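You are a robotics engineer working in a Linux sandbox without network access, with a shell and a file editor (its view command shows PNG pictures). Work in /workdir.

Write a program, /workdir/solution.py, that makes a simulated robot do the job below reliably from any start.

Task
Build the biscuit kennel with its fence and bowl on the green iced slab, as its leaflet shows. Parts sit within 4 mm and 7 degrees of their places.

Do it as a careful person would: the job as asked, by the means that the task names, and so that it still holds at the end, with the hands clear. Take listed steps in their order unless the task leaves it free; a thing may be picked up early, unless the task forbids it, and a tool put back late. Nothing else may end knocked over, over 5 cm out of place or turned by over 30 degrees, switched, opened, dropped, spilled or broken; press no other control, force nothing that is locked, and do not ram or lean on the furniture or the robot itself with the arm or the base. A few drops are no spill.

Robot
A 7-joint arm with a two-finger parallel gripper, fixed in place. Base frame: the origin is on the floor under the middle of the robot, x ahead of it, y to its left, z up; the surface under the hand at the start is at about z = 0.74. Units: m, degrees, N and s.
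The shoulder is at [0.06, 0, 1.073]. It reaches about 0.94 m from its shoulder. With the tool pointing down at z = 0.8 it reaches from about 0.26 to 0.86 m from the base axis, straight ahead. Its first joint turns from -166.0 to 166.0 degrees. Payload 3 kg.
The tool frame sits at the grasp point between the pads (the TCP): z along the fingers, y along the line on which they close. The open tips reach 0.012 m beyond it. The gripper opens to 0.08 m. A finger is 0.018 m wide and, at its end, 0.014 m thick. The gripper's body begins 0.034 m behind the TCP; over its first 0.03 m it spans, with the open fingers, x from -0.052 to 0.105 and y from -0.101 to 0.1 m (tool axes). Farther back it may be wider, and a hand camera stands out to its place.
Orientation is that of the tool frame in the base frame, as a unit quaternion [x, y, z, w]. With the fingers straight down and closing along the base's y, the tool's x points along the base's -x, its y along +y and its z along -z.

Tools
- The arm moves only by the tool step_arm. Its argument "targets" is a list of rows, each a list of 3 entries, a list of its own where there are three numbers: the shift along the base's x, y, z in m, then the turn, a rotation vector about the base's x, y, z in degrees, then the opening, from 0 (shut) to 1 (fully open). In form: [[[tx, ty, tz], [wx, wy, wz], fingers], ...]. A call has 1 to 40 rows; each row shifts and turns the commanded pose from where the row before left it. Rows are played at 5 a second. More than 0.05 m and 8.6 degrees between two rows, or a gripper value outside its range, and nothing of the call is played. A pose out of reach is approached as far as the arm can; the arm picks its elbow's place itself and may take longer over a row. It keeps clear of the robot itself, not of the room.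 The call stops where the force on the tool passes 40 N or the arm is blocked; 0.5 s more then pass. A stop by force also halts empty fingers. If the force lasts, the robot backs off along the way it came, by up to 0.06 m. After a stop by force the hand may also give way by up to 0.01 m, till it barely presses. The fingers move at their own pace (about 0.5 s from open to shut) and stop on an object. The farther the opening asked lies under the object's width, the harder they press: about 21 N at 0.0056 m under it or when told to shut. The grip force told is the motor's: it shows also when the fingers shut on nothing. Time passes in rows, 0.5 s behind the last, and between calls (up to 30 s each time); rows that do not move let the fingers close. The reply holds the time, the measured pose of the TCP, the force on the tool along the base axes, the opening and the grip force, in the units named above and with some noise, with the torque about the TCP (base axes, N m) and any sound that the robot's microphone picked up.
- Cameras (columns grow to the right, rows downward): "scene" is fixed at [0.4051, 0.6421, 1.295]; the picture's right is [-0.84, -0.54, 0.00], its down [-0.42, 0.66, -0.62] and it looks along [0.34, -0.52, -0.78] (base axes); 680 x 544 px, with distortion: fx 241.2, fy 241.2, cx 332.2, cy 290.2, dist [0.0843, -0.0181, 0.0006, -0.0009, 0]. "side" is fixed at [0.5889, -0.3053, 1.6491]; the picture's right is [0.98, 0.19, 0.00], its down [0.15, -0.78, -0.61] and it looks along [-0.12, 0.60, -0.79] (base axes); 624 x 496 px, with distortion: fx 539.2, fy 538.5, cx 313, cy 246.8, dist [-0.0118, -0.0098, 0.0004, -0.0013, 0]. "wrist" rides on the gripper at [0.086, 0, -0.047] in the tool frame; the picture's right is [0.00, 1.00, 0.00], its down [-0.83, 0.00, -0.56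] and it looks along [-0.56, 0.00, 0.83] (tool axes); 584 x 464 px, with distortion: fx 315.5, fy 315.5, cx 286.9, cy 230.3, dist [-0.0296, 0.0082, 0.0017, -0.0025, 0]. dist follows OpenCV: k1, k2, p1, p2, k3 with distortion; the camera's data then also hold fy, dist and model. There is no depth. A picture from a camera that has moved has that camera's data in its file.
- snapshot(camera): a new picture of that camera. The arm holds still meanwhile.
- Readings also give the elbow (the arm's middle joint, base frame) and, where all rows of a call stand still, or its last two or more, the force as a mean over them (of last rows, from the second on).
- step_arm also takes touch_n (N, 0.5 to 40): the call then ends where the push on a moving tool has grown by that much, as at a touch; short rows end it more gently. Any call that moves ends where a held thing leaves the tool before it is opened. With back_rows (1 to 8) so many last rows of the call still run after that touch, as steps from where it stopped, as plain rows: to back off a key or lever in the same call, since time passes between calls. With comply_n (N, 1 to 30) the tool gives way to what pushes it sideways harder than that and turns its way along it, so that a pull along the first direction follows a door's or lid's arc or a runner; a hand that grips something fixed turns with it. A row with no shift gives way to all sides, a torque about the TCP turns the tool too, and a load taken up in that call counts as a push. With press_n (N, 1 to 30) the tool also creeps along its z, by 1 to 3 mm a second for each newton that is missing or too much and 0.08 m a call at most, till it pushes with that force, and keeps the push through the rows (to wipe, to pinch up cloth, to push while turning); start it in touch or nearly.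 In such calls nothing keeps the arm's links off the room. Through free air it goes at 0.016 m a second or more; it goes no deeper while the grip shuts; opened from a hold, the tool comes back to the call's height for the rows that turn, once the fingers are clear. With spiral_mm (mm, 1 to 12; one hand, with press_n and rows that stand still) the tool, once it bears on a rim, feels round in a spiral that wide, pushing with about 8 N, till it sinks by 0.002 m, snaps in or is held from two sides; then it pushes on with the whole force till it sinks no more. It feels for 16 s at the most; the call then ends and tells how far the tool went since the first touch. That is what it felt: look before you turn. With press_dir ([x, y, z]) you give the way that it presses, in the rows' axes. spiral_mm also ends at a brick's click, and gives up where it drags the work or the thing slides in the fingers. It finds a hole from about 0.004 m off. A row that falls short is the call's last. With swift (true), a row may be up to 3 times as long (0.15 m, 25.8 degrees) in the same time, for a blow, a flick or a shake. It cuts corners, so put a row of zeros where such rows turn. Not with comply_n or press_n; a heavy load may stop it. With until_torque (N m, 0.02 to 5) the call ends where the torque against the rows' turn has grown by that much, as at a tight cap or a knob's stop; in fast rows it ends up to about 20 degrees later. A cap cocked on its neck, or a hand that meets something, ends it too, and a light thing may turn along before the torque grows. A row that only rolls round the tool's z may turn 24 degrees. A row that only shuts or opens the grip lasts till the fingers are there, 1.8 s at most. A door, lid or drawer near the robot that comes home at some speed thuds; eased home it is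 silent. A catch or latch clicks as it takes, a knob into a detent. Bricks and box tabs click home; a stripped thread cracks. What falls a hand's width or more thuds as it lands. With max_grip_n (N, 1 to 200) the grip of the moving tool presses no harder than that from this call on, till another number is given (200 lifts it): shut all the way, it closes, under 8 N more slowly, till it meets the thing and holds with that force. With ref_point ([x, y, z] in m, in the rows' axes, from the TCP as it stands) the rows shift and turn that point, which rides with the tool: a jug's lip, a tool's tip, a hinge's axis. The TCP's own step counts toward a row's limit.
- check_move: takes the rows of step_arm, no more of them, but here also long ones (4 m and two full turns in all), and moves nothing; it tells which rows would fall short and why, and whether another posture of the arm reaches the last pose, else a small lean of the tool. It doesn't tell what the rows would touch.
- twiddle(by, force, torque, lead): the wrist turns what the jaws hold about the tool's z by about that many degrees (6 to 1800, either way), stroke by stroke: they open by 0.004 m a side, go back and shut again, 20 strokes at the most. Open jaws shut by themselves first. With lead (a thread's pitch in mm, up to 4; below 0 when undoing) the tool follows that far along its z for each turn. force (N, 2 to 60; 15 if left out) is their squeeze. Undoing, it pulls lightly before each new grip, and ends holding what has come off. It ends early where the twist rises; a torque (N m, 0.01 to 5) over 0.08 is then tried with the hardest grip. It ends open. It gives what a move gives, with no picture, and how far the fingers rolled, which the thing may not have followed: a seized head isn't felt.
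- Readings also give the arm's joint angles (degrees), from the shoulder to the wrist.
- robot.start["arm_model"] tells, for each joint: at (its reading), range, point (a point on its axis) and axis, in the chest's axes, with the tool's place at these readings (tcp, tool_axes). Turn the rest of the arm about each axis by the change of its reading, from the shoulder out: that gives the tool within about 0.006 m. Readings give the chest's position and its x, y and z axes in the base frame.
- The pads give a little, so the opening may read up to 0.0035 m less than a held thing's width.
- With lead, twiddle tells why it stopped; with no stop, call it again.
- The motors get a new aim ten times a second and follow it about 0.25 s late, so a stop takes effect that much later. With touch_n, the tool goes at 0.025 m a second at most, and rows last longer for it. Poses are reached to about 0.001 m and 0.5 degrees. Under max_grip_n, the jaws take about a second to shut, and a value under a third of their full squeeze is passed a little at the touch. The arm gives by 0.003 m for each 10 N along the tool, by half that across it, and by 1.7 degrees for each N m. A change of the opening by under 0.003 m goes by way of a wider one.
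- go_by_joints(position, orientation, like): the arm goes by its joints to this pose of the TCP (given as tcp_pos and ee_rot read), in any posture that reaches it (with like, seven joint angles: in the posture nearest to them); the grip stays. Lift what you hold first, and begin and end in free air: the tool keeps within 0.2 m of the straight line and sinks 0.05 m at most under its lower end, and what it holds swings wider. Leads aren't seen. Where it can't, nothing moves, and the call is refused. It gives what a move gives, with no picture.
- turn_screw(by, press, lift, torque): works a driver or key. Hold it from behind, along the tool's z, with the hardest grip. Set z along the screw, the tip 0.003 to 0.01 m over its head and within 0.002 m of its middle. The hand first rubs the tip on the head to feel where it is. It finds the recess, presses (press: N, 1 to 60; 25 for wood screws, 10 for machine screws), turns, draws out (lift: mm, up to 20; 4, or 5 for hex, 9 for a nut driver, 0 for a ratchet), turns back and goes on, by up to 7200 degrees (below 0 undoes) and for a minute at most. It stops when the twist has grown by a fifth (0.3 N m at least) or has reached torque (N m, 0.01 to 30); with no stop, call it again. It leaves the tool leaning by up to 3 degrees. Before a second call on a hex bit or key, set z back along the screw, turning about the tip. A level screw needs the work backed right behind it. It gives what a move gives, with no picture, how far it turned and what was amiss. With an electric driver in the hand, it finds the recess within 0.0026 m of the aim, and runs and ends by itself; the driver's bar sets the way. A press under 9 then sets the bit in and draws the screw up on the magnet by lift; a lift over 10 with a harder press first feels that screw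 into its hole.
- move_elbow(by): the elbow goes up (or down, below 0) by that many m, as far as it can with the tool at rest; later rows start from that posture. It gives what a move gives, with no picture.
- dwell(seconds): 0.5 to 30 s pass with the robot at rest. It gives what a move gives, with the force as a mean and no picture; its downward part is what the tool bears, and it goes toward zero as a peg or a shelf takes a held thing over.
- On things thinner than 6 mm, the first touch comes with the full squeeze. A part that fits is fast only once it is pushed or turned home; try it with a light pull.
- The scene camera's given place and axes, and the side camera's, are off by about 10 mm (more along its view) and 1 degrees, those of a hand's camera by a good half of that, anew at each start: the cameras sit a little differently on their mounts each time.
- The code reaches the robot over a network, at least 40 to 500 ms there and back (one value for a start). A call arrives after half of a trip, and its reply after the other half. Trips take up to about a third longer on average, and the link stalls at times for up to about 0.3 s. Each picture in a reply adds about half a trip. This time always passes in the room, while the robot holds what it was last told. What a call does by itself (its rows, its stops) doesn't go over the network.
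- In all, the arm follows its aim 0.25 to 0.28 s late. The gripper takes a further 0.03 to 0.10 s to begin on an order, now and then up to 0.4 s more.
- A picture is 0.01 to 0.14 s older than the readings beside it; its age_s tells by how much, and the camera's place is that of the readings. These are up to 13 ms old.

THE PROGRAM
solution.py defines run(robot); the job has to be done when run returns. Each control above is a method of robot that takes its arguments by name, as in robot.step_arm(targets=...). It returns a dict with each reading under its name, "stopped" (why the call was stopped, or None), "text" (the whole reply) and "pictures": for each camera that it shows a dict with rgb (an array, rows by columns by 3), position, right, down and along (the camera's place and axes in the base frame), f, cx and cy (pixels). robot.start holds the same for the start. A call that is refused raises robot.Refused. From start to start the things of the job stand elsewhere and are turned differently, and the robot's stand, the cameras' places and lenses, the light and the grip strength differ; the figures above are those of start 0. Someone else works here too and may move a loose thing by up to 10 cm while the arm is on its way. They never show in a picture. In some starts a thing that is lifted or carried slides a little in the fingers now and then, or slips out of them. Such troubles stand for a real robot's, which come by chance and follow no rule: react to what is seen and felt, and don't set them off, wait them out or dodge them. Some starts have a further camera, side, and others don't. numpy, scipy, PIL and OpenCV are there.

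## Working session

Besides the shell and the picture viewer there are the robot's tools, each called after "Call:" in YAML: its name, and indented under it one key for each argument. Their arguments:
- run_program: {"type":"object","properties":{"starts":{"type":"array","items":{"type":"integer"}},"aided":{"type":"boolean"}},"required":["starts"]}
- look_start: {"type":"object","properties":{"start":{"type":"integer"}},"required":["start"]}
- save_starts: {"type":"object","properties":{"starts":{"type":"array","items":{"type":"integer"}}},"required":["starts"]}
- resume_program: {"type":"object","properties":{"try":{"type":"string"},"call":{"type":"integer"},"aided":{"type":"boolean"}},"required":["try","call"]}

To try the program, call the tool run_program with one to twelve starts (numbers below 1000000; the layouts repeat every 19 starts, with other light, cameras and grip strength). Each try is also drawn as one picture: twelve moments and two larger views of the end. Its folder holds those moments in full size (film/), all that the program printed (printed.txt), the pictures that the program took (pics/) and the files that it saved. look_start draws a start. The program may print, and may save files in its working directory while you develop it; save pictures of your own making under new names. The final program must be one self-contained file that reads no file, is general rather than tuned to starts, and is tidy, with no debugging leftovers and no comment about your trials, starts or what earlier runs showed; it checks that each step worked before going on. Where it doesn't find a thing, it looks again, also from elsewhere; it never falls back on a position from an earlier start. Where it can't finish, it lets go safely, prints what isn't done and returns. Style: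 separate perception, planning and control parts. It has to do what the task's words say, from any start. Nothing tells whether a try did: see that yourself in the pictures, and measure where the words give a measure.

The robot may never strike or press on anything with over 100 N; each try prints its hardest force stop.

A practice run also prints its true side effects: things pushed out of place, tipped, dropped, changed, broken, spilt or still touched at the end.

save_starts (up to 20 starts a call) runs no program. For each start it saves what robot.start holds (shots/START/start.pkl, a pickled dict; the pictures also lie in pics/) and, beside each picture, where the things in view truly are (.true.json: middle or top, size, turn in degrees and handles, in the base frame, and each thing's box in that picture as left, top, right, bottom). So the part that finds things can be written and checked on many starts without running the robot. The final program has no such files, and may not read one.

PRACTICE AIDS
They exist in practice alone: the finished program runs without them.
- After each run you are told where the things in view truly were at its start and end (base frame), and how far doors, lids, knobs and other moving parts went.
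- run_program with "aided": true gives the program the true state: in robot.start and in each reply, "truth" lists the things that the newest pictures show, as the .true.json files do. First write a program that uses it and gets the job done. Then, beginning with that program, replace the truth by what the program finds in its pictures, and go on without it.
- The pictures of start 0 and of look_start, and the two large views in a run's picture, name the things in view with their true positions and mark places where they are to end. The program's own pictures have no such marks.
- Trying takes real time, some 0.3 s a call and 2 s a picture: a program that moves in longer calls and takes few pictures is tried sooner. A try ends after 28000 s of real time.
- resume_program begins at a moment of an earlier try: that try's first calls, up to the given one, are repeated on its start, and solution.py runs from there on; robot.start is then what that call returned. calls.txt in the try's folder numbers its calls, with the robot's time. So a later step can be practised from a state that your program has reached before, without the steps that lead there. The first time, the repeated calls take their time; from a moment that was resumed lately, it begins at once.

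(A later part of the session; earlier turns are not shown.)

View /workdir/dev/a.png

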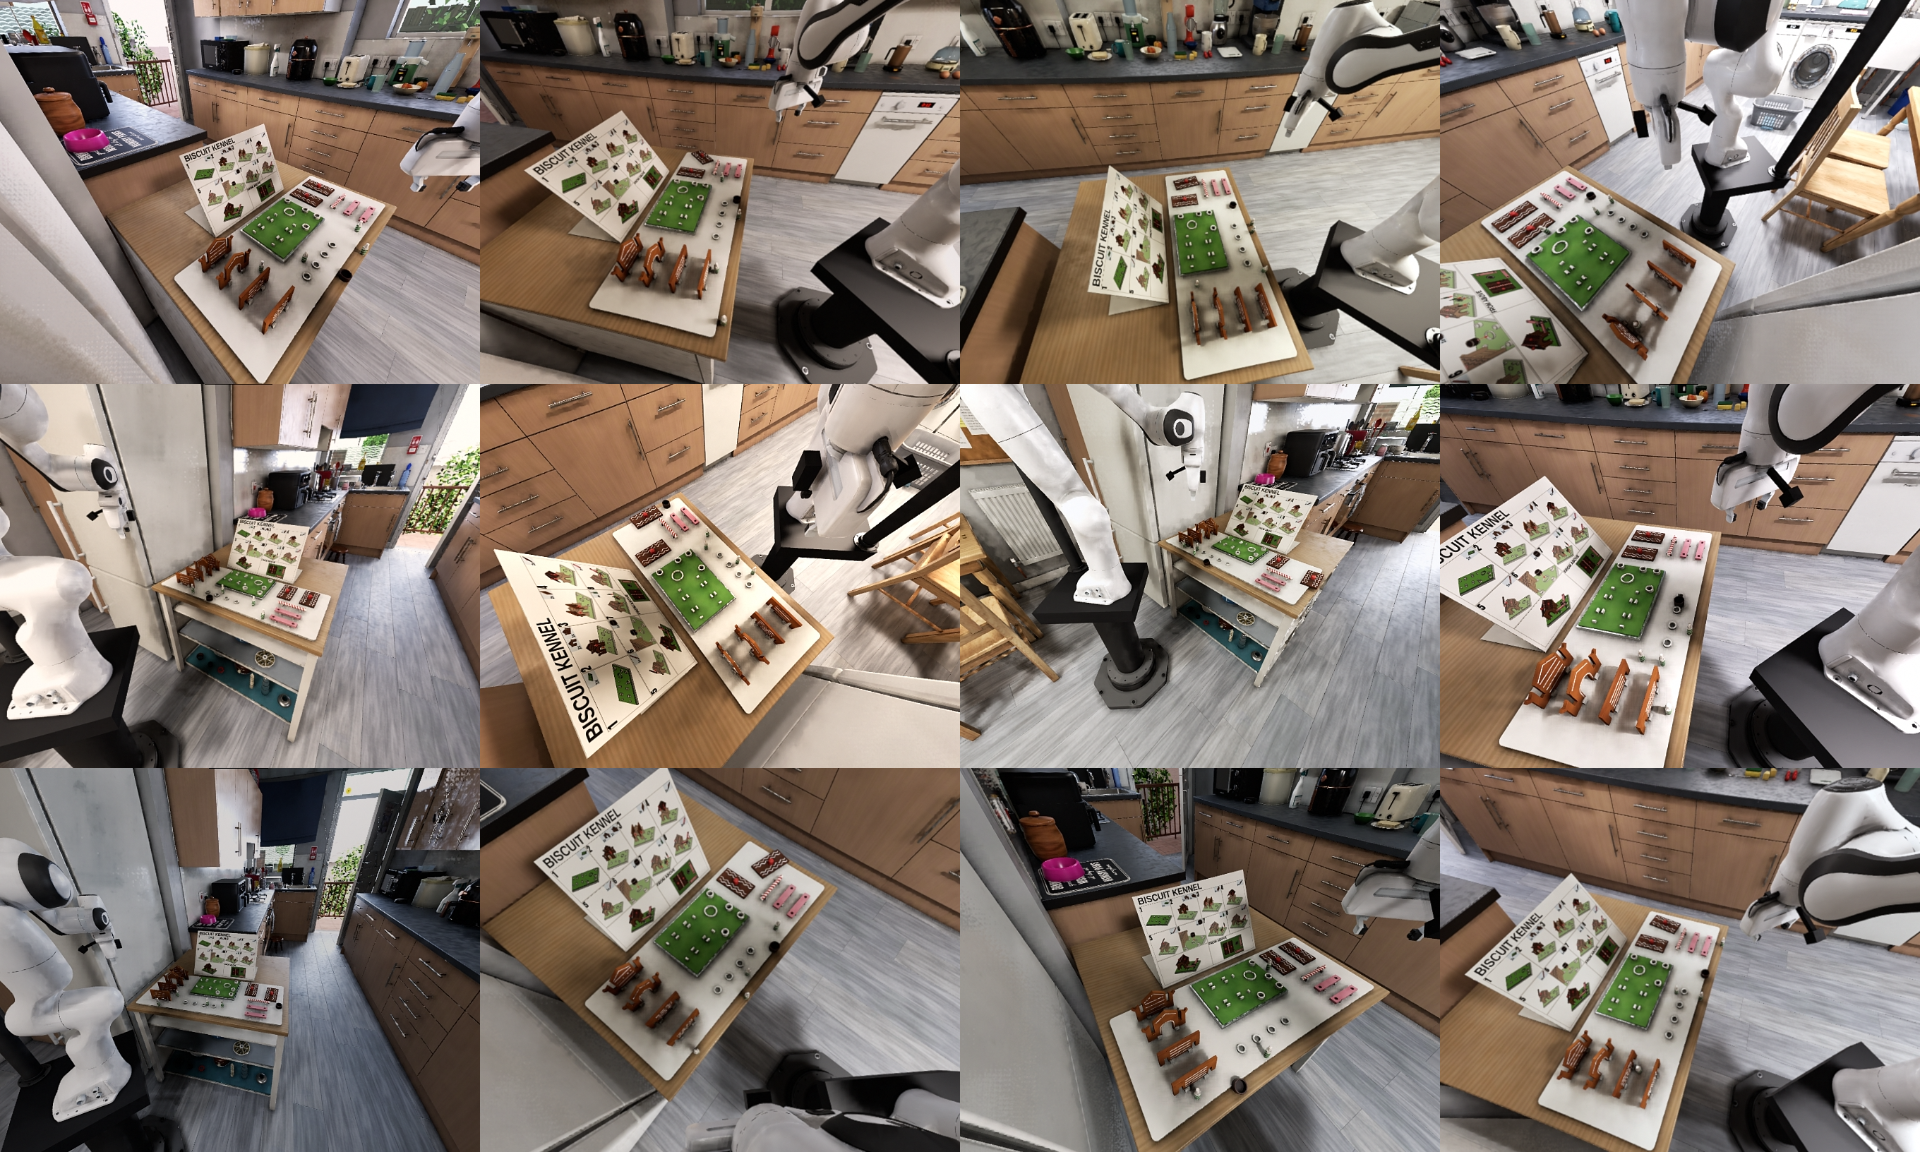

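```bash
cd /workdir; cat > dev/base.py <<'E'
import numpy as np, cv2, pickle
from scipy.spatial.transform import Rotation as Rot

def Rz(a):
    a=np.radians(a); return np.array([[np.cos(a),-np.sin(a),0],[np.sin(a),np.cos(a),0],[0,0,1.]])
DOWN=np.diag([-1.,1,-1])
class Arm:
    def __init__(s,robot):
        s.r=robot; s.last=robot.start
        s.p=np.array(s.last['tcp_pos'],float); s.R=Rot.from_quat(s.last['ee_rot']).as_matrix(); s.g=1.0
        s.n=0
    def rows(s,p,R,g=None,step=0.045,turn=8):
        g=s.g if g is None else g
        d=np.array(p)-s.p; w=Rot.from_matrix(R@s.R.T).as_rotvec(degrees=True)
        n=max(1,int(np.ceil(max(np.linalg.norm(d)/step,np.linalg.norm(w)/turn))))
        return [[(d/n).tolist(),(w/n).tolist(),g]]*n
    def go(s,p,R=None,g=None,step=0.045,turn=8,**k):
        R=s.R if R is None else R
        rows=s.rows(p,R,g,step,turn)
        for i in range(0,len(rows),40):
            s.last=s.r.step_arm(targets=rows[i:i+40],**k)
            if s.last['stopped']: break
        if g is not None: s.g=g
        if s.last['stopped']:
            print('STOP',s.last['stopped']); s.p=np.array(s.last['tcp_pos']); s.R=Rot.from_quat(s.last['ee_rot']).as_matrix()
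        else: s.p=np.array(p,float); s.R=R
        return s.last
    def snap(s,name,cam='wrist'):
        r=s.r.snapshot(camera=cam)
        pickle.dump({k:v for k,v in r.items()},open(f'{name}.pkl','wb'))
        return r
CAM=np.array([0.086,0,-0.047]); ALONG=np.array([-0.5624,0,0.8269])
def look_pose(target,dist,yaw,pitch):
    """camera looks at target; heading yaw (base), pitch below the horizon"""
    R=Rz(yaw)@Rot.from_euler('y',pitch-55.8,degrees=True).as_matrix()@DOWN
    c=np.array(target)-dist*(R@ALONG)
    return c-R@CAM,R
E
cat > dev/e1.py <<'E'
def run(robot):
    a=Arm(robot)
    org=np.array([0.529,0.32,0.749]); B=Rz(-45)
    W=lambda x,y,z=0: org+B@np.array([x,y,z])/1000
    views=[(W(0,260,130),0.36,45,40),(W(-90,260,150),0.24,45,40),(W(90,260,150),0.24,45,40),(W(-90,220,70),0.22,45,50),(W(90,220,70),0.22,45,50),
      (W(0,55,10),0.25,45,85),(W(-50,55,10),0.17,45,60),(W(70,55,10),0.17,45,60),
      (W(-270,0,30),0.28,45,56),(W(-270,-110,30),0.18,45,45),(W(-270,40,50),0.20,45,50),(W(-270,114,50),0.20,45,50),
      (W(270,-80,10),0.18,45,56),(W(270,85,10),0.19,45,56),(W(0,-170,10),0.18,45,56)]
    for i,(t,d,y,p) in enumerate(views):
        P,R=look_pose(t,d,y,p)
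        r=a.go(P,R)
        print(i,P.round(3),r['text'], list(r['pictures']) if 'pictures' in r else None)
        a.snap(f'v{i:02d}')
E
cat dev/base.py dev/e1.py > solution.py
python3 - <<'E'
import sys; sys.path.insert(0,'/workdir/dev')
from base import *
org=np.array([0.529,0.32,0.749]); B=Rz(-45)
W=lambda x,y,z=0: org+B@np.array([x,y,z])/1000
views=[(W(0,260,130),0.36,45,40),(W(-90,260,150),0.24,45,40),(W(90,260,150),0.24,45,40),(W(-90,220,70),0.22,45,50),(W(90,220,70),0.22,45,50),
      (W(0,55,10),0.25,45,85),(W(-50,55,10),0.17,45,60),(W(70,55,10),0.17,45,60),
      (W(-270,0,30),0.28,45,56),(W(-270,-110,30),0.18,45,45),(W(-270,40,50),0.20,45,50),(W(-270,114,50),0.20,45,50),
      (W(270,-80,10),0.18,45,56),(W(270,85,10),0.19,45,56),(W(0,-170,10),0.18,45,56)]
for v in views:
    P,R=look_pose(*v); print((B.T@(P-org)*1000).round(), (B.T@R[:,2]).round(2))
# leaflet corners
import json
def ray(s,c,u,v):
    p=pickle.load(open(f'/workdir/shots/{s}/start.pkl','rb'))['pictures'][c]
    K=np.array([[p['f'],0,p['cx']],[0,p['fy'],p['cy']],[0,0,1]])
    x,y=cv2.undistortPoints(np.array([[[u,v]]],float),K,p['dist'])[0,0]
    d=x*p['right']+y*p['down']+p['along']; return p['position'],d/np.linalg.norm(d)
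def tri(rs):
    A=sum(np.eye(3)-np.outer(d,d) for o,d in rs); b=sum((np.eye(3)-np.outer(d,d))@o for o,d in rs); return np.linalg.solve(A,b)
for sc,sd in [((127,416),(425,59)),((187,199),(594,179)),((298,425),(359,178))]:
    print((B.T@(tri([ray(0,'scene',*sc),ray(0,'side',*sd)])-org)*1000).round())
E
```

```text
[  0.  80. 340.] [ 0.    0.27 -0.96]
[-90. 172. 282.] [ 0.    0.27 -0.96]
[ 90. 172. 282.] [ 0.    0.27 -0.96]
[-90. 169. 200.] [ 0.    0.1  -0.99]
[ 90. 169. 200.] [ 0.    0.1  -0.99]
[ -0.  85. 176.] [-0.   -0.49 -0.87]
[-50.  52. 104.] [-0.   -0.07 -1.  ]
[ 70.  52. 104.] [-0.   -0.07 -1.  ]
[-270.  -71.  215.] [-0. -0. -1.]
[-270. -144.  127.] [ 0.    0.19 -0.98]
[-270.    2.  165.] [ 0.    0.1  -0.99]
[-270.   76.  165.] [ 0.    0.1  -0.99]
[270. -95. 112.] [-0. -0. -1.]
[270.  65. 120.] [-0. -0. -1.]
[   0. -185.  112.] [-0. -0. -1.]
[-207.  339.  259.]
[216. 341. 260.]
[-205.  189.    2.]
```

Call:
run_program:
  starts: [0]

```text
start 0: the program ran to its end; ended at 36 s after 30 calls; force stops 0; side effects: none; picture: runs/002_start0/film.png
truly, at the start (base frame, m): closed biscuit gable middle [0.419, 0.592, 0.799], turned -45.0 degrees; biscuit doorway gable middle [0.366, 0.539, 0.799], turned -45.0 degrees; biscuit side wall middle [0.313, 0.486, 0.78], turned -45.0 degrees; biscuit side wall middle [0.26, 0.433, 0.78], turned -45.0 degrees; dark biscuit roof middle [0.741, 0.228, 0.761], turned -45.0 degrees; dark biscuit roof middle [0.838, 0.156, 0.761], turned -134.0 degrees; red striped ridge stick middle [0.702, 0.111, 0.763], turned 45.0 degrees; green striped fence post middle [0.384, 0.197, 0.765], turned 127.0 degrees; green striped fence post middle [0.321, 0.281, 0.765], turned -143.0 degrees; green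 striped fence post middle [0.506, 0.149, 0.774], turned 91.0 degrees; green striped fence post middle [0.441, 0.158, 0.765], turned -148.0 degrees; pink wafer rail middle [0.663, 0.072, 0.76], turned -45.0 degrees; pink wafer rail middle [0.624, 0.033, 0.76], turned -45.0 degrees; little carob bowl middle [0.373, 0.251, 0.758], turned -179.0 degrees; white baking board middle [0.529, 0.32, 0.751], turned -45.0 degrees; iced lawn slab middle [0.568, 0.359, 0.763], turned -45.0 degrees
truly, at the end (base frame, m): closed biscuit gable middle [0.419, 0.592, 0.799], turned -45.0 degrees; biscuit doorway gable middle [0.366, 0.539, 0.799], turned -45.0 degrees; biscuit side wall middle [0.313, 0.486, 0.78], turned -45.0 degrees; biscuit side wall middle [0.26, 0.433, 0.78], turned -45.0 degrees; dark biscuit roof middle [0.741, 0.228, 0.761], turned -45.0 degrees; dark biscuit roof middle [0.838, 0.156, 0.761], turned -134.0 degrees; red striped ridge stick middle [0.702, 0.111, 0.763], turned 45.0 degrees; green striped fence post middle [0.384, 0.197, 0.765], turned 127.0 degrees; green striped fence post middle [0.321, 0.281, 0.765], turned -143.0 degrees; green striped fence post middle [0.506, 0.149, 0.774], turned 91.0 degrees; green striped fence post middle [0.441, 0.158, 0.765], turned -148.0 degrees; pink wafer rail middle [0.663, 0.072, 0.76], turned -45.0 degrees; pink wafer rail middle [0.624, 0.033, 0.76], turned -45.0 degrees; little carob bowl middle [0.373, 0.251, 0.758], turned -179.0 degrees; white baking board middle [0.529, 0.32, 0.751], turned -45.0 degrees; iced lawn slab middle [0.568, 0.359, 0.763], turned -45.0 degrees
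ow: [0.104, 0.0868, 1.3847]
joints allow a turn about the tool's z of: [80.0, -240.0]
chest position: [-0.0002, -0.0001, 1.073]
chest axes: [[1.0, 0.0, 0.0], [0.0, 1.0, 0.0], [0.0, 0.0, 1.0]] []
10 [0.339 0.512 0.914] clock: 24.4
tcp_pos: [0.3382, 0.5121, 0.915]
ee_rot: [-0.381, 0.924, 0.017, 0.044]
wrist_force: [0.0, 0.1, 0.3]
wrist_torque: [-0.04, -0.02, 0.02]
opening: 0.08
grip_force: 0.1
joint angles: [58.2, 16.0, 3.5, 123.9, -4.6, 35.0, 20.4]
elbow: [0.14, 0.1443, 1.3539]
joints allow a turn about the tool's z of: [140.0, -260.0]
chest position: [-0.0002, 0.0001, 1.073]
chest axes: [[1.0, 0.0, 0.0], [0.0, 1.0, -0.0001], [0.0, 0.0001, 1.0]] []
11 [0.392 0.564 0.914] clock: 26.4
tcp_pos: [0.3908, 0.5655, 0.915]
ee_rot: [-0.38, 0.924, 0.018, 0.046]
wrist_force: [1.0, 0.8, 0.6]
wrist_torque: [0.01, 0.0, 0.02]
opening: 0.08
grip_force: 0.0
joint angles: [56.9, 26.4, 3.2, 107.6, -4.6, 40.6, 18.4]
elbow: [0.1712, 0.1838, 1.3228]
joints allow a turn about the tool's z of: [130.0, -250.0]
chest position: [-0.0002, -0.0, 1.073]
chest axes: [[1.0, 0.0, 0.0], [0.0, 1.0, 0.0], [0.0, 0.0, 1.0]] []
12 [0.653 0.062 0.861] clock: 29.9
tcp_pos: [0.6505, 0.0619, 0.8606]
ee_rot: [-0.385, 0.923, 0.001, -0.003]
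wrist_force: [-0.1, 0.4, 0.5]
wrist_torque: [-0.01, 0.0, 0.0]
opening: 0.08
grip_force: 0.0
joint angles: [14.2, 25.4, -8.3, 117.5, 5.8, 37.9, -43.2]
elbow: [0.2651, 0.0381, 1.3236]
joints allow a turn about the tool's z of: [190.0, -200.0]
chest position: [-0.0003, 0.0001, 1.073]
chest axes: [[1.0, -0.0001, 0.0001], [0.0001, 1.0, -0.0001], [-0.0001, 0.0001, 1.0]] []
13 [0.766 0.175 0.869] clock: 32.5
tcp_pos: [0.7625, 0.174, 0.8683]
ee_rot: [-0.384, 0.923, -0.001, -0.003]
wrist_force: [0.8, 0.6, -0.5]
wrist_torque: [0.01, -0.01, -0.02]
opening: 0.08
grip_force: 0.1
joint angles: [18.4, 44.6, -5.7, 82.4, 4.9, 53.5, -33.8]
elbow: [0.3296, 0.0803, 1.2415]
joints allow a turn about the tool's z of: [170.0, -190.0]
chest position: [-0.0002, -0.0, 1.073]
chest axes: [[1.0, 0.0, 0.0], [0.0, 1.0, 0.0], [0.0, 0.0, 1.0]] []
14 [0.398 0.189 0.861] clock: 36.0
tcp_pos: [0.4001, 0.1909, 0.8607]
ee_rot: [-0.384, 0.923, -0.001, -0.003]
wrist_force: [0.1, -0.4, -0.4]
wrist_torque: [-0.01, 0.0, -0.01]
opening: 0.08
grip_force: 0.0
joint angles: [32.1, -0.7, -2.8, 157.9, -0.2, 23.2, -15.7]
elbow: [0.126, 0.0375, 1.3886]
joints allow a turn about the tool's z of: [130.0, -190.0]
chest position: [-0.0002, -0.0, 1.073]
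chest axes: [[1.0, 0.0, 0.0], [0.0, 1.0, 0.0], [0.0, 0.0, 1.0]] []
```

```bash
cd /workdir; ls runs/002_start0 runs/002_start0/*/ | head -80; head -20 runs/002_start0/calls.txt; cat > dev/mont.py <<'E'
import sys, pickle, cv2, numpy as np
def load(f):
    if f.endswith('.pkl'):
        return pickle.load(open(f,'rb'))['pictures']['wrist']['rgb'][:,:,::-1]
    return cv2.imread(f)
sc=float(sys.argv[1]); nc=int(sys.argv[2]); fs=sys.argv[3:]
ims=[cv2.resize(load(f),None,fx=sc,fy=sc,interpolation=cv2.INTER_CUBIC if sc>1 else cv2.INTER_AREA) for f in fs]
h=max(i.shape[0] for i in ims); w=max(i.shape[1] for i in ims)
ims=[np.pad(i,((0,h-i.shape[0]),(0,w-i.shape[1]),(0,0))) for i in ims]
while len(ims)%nc: ims.append(np.zeros_like(ims[0]))
cv2.imwrite('/workdir/dev/a.png',np.vstack([np.hstack(ims[i:i+nc]) for i in range(0,len(ims),nc)]))
E
python3 dev/mont.py 1.7 2 runs/002_start0/v0[1-4].pkl
```

```text
runs/002_start0:
calls.txt
film
film.png
pics
printed.txt
solution.py
v00.pkl
v01.pkl
v02.pkl
v03.pkl
v04.pkl
v05.pkl
v06.pkl
v07.pkl
v08.pkl
v09.pkl
v10.pkl
v11.pkl
v12.pkl
v13.pkl
v14.pkl

runs/002_start0/film/:
00_0s.png
01_7s.png
02_7s.png
03_12s.png
04_19s.png
05_19s.png
06_24s.png
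07_24s.png
08_30s.png
09_36s.png
10_36s.png
11_36s.png

runs/002_start0/pics/:
000_scene.json
000_scene.png
000_side.json
000_side.png
000_wrist.json
000_wrist.png
002_wrist.json
002_wrist.png
004_wrist.json
004_wrist.png
007_wrist.json
007_wrist.png
009_wrist.json
009_wrist.png
012_wrist.json
012_wrist.png
014_wrist.json
014_wrist.png
016_wrist.json
016_wrist.png
019_wrist.json
019_wrist.png
021_wrist.json
021_wrist.png
023_wrist.json
023_wrist.png
026_wrist.json
026_wrist.png
028_wrist.json
028_wrist.png
031_wrist.json
031_wrist.png
033_wrist.json
033_wrist.png
036_wrist.json
036_wrist.png
1 1.9 s step_arm
2 2.0 s snapshot
3 4.4 s step_arm
4 4.6 s snapshot
5 7.1 s step_arm
6 7.3 s snapshot
7 9.8 s step_arm
8 10.0 s snapshot
9 12.3 s step_arm
10 12.5 s snapshot
11 14.4 s step_arm
12 14.6 s snapshot
13 16.9 s step_arm
14 17.1 s snapshot
15 18.5 s step_arm
16 18.6 s snapshot
17 21.2 s step_arm
18 21.3 s snapshot
19 22.7 s step_arm
20 22.8 s snapshot
```

View /workdir/dev/a.png

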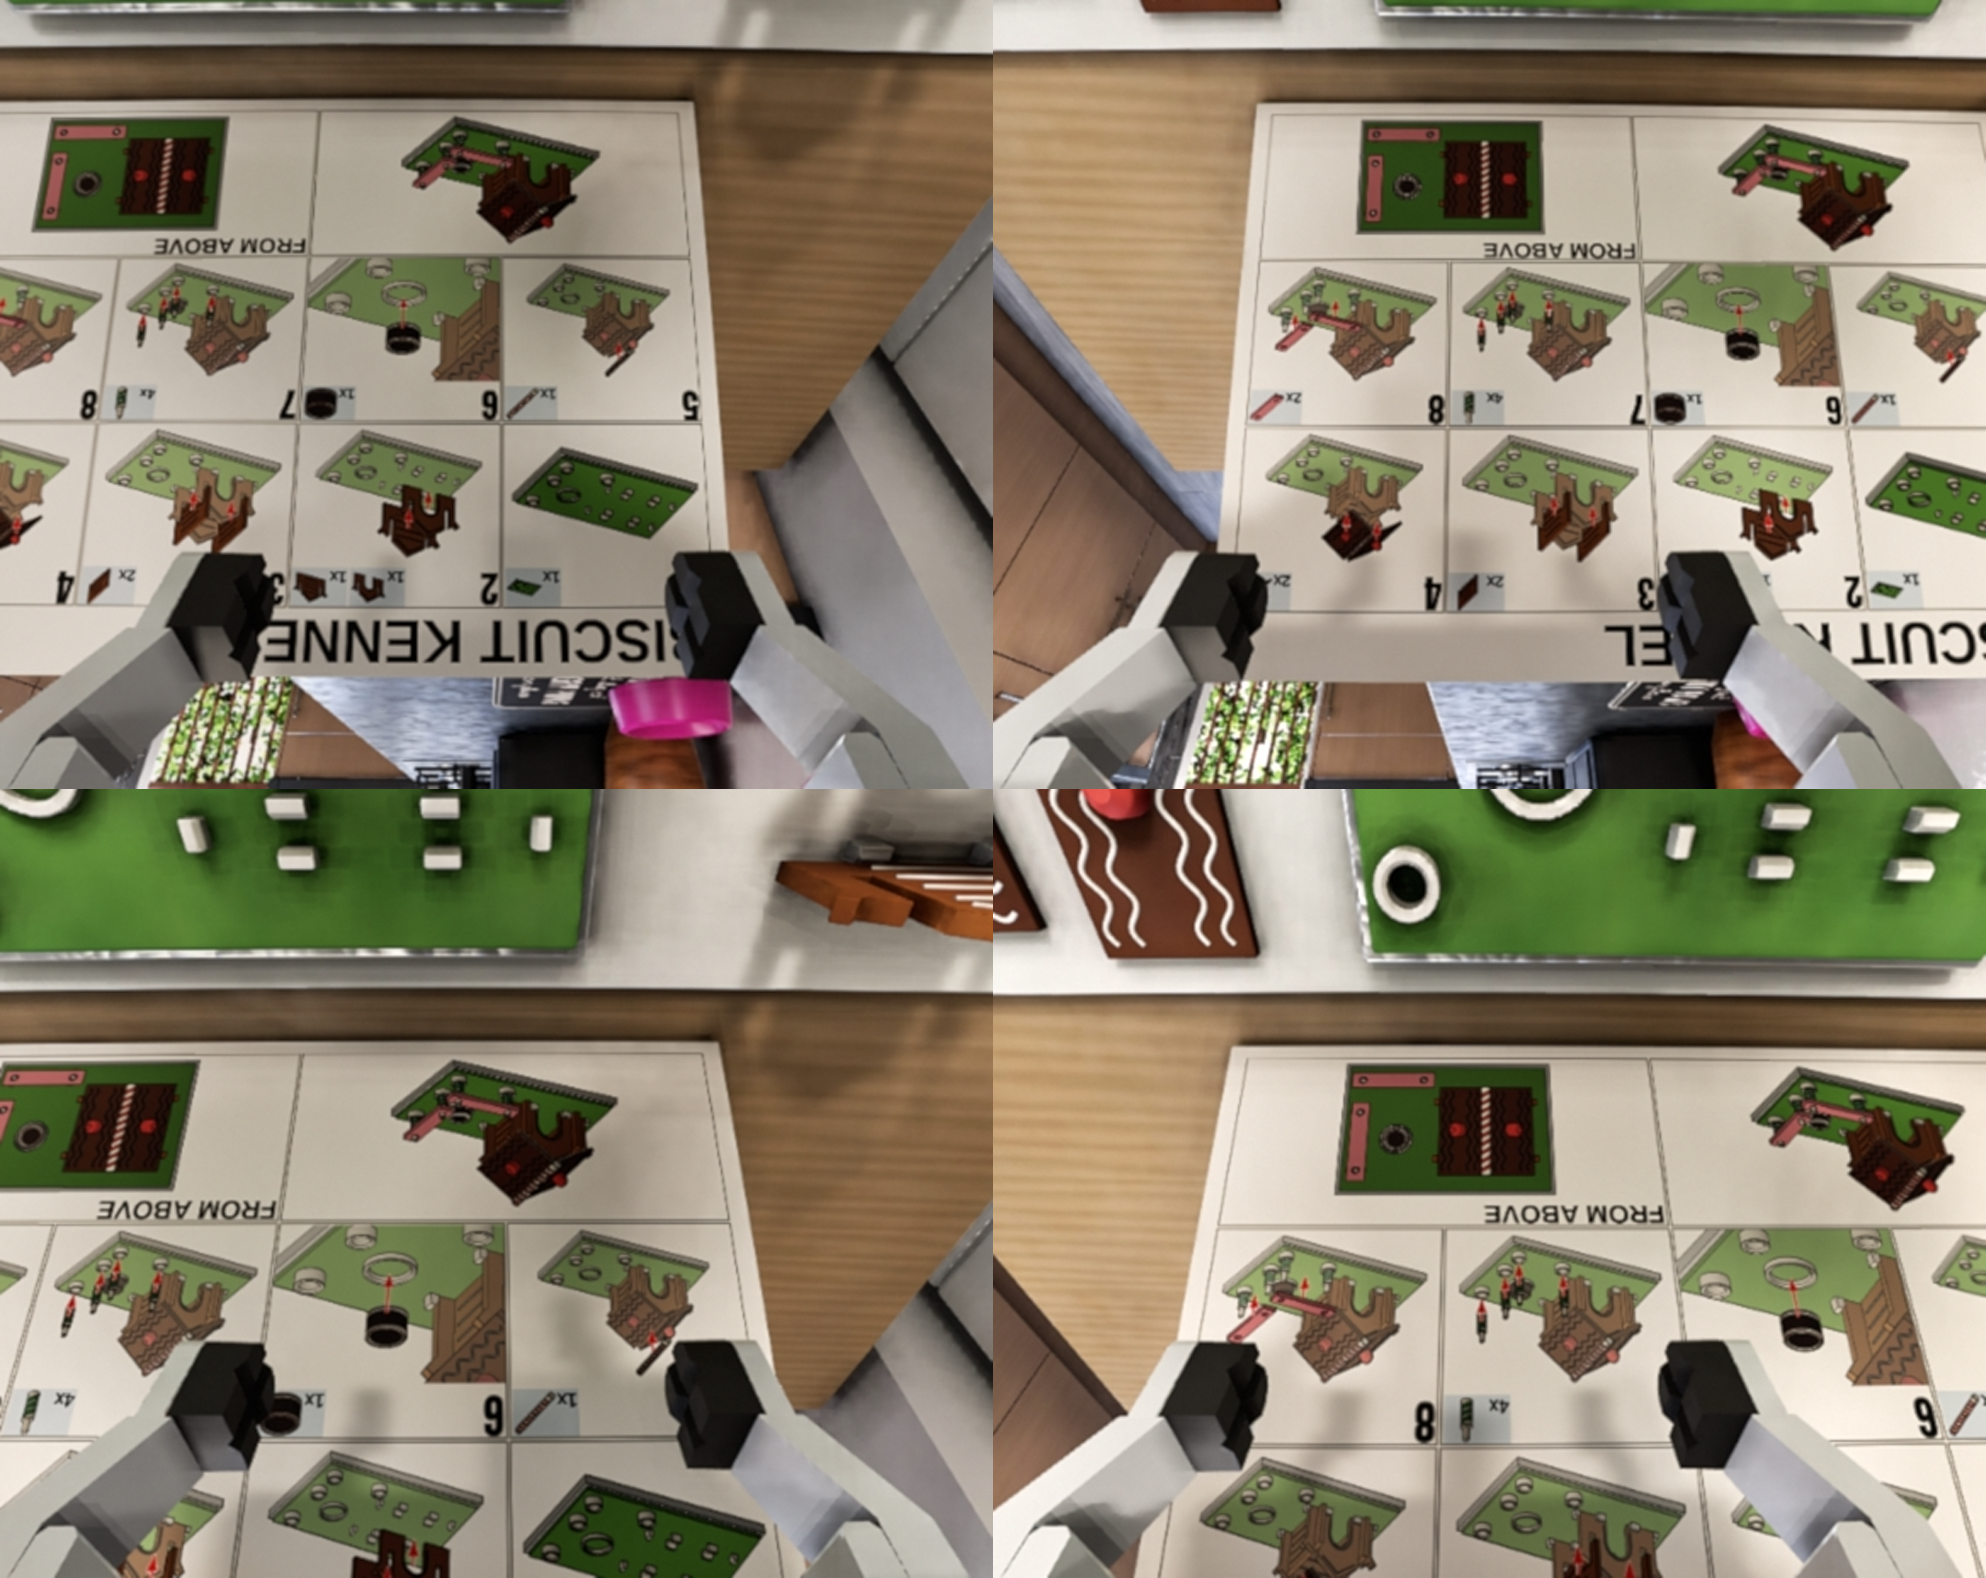

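```bash
cd /workdir; sed -i "s/\['rgb'\]\[:,:,::-1\]/['rgb'][::-1,::-1,::-1]/" dev/mont.py; python3 dev/mont.py 1.6 2 runs/002_start0/v0[589].pkl runs/002_start0/v1[012].pkl
```

```text
(no output)
```

View /workdir/dev/a.png

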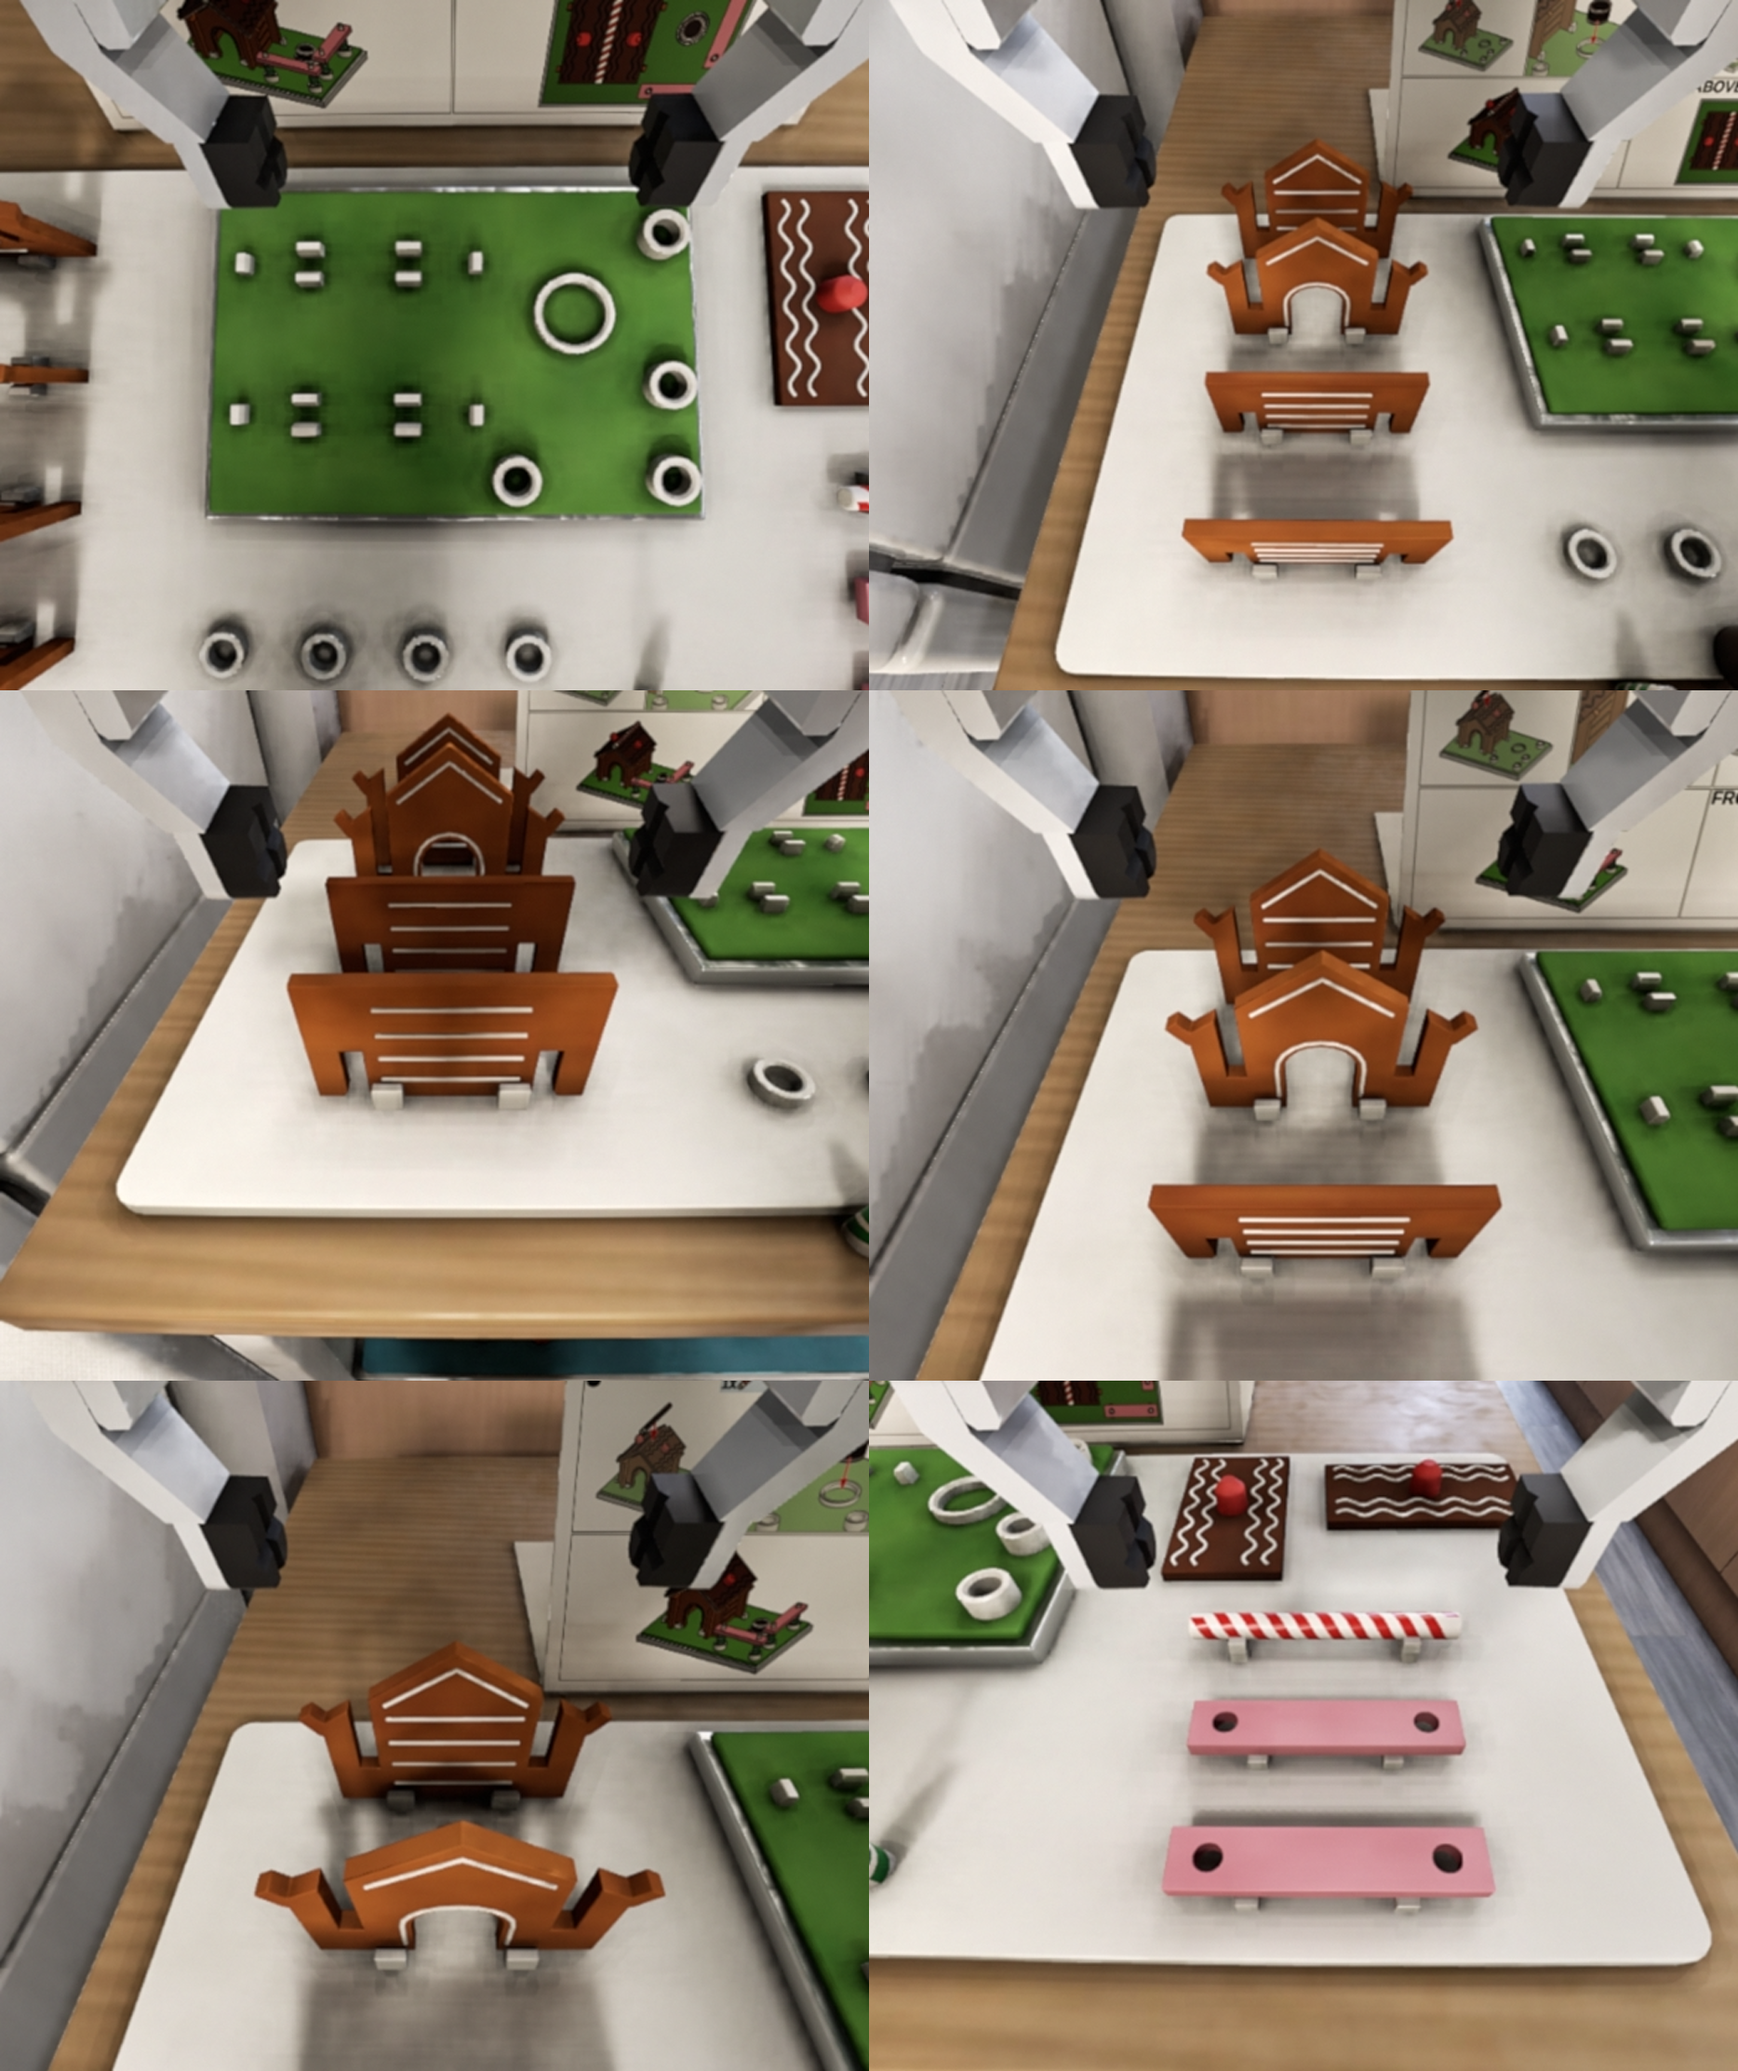

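```bash
cd /workdir; python3 dev/mont.py 1.6 2 runs/002_start0/v0[67].pkl runs/002_start0/v1[34].pkl
```

```text
(no output)
```

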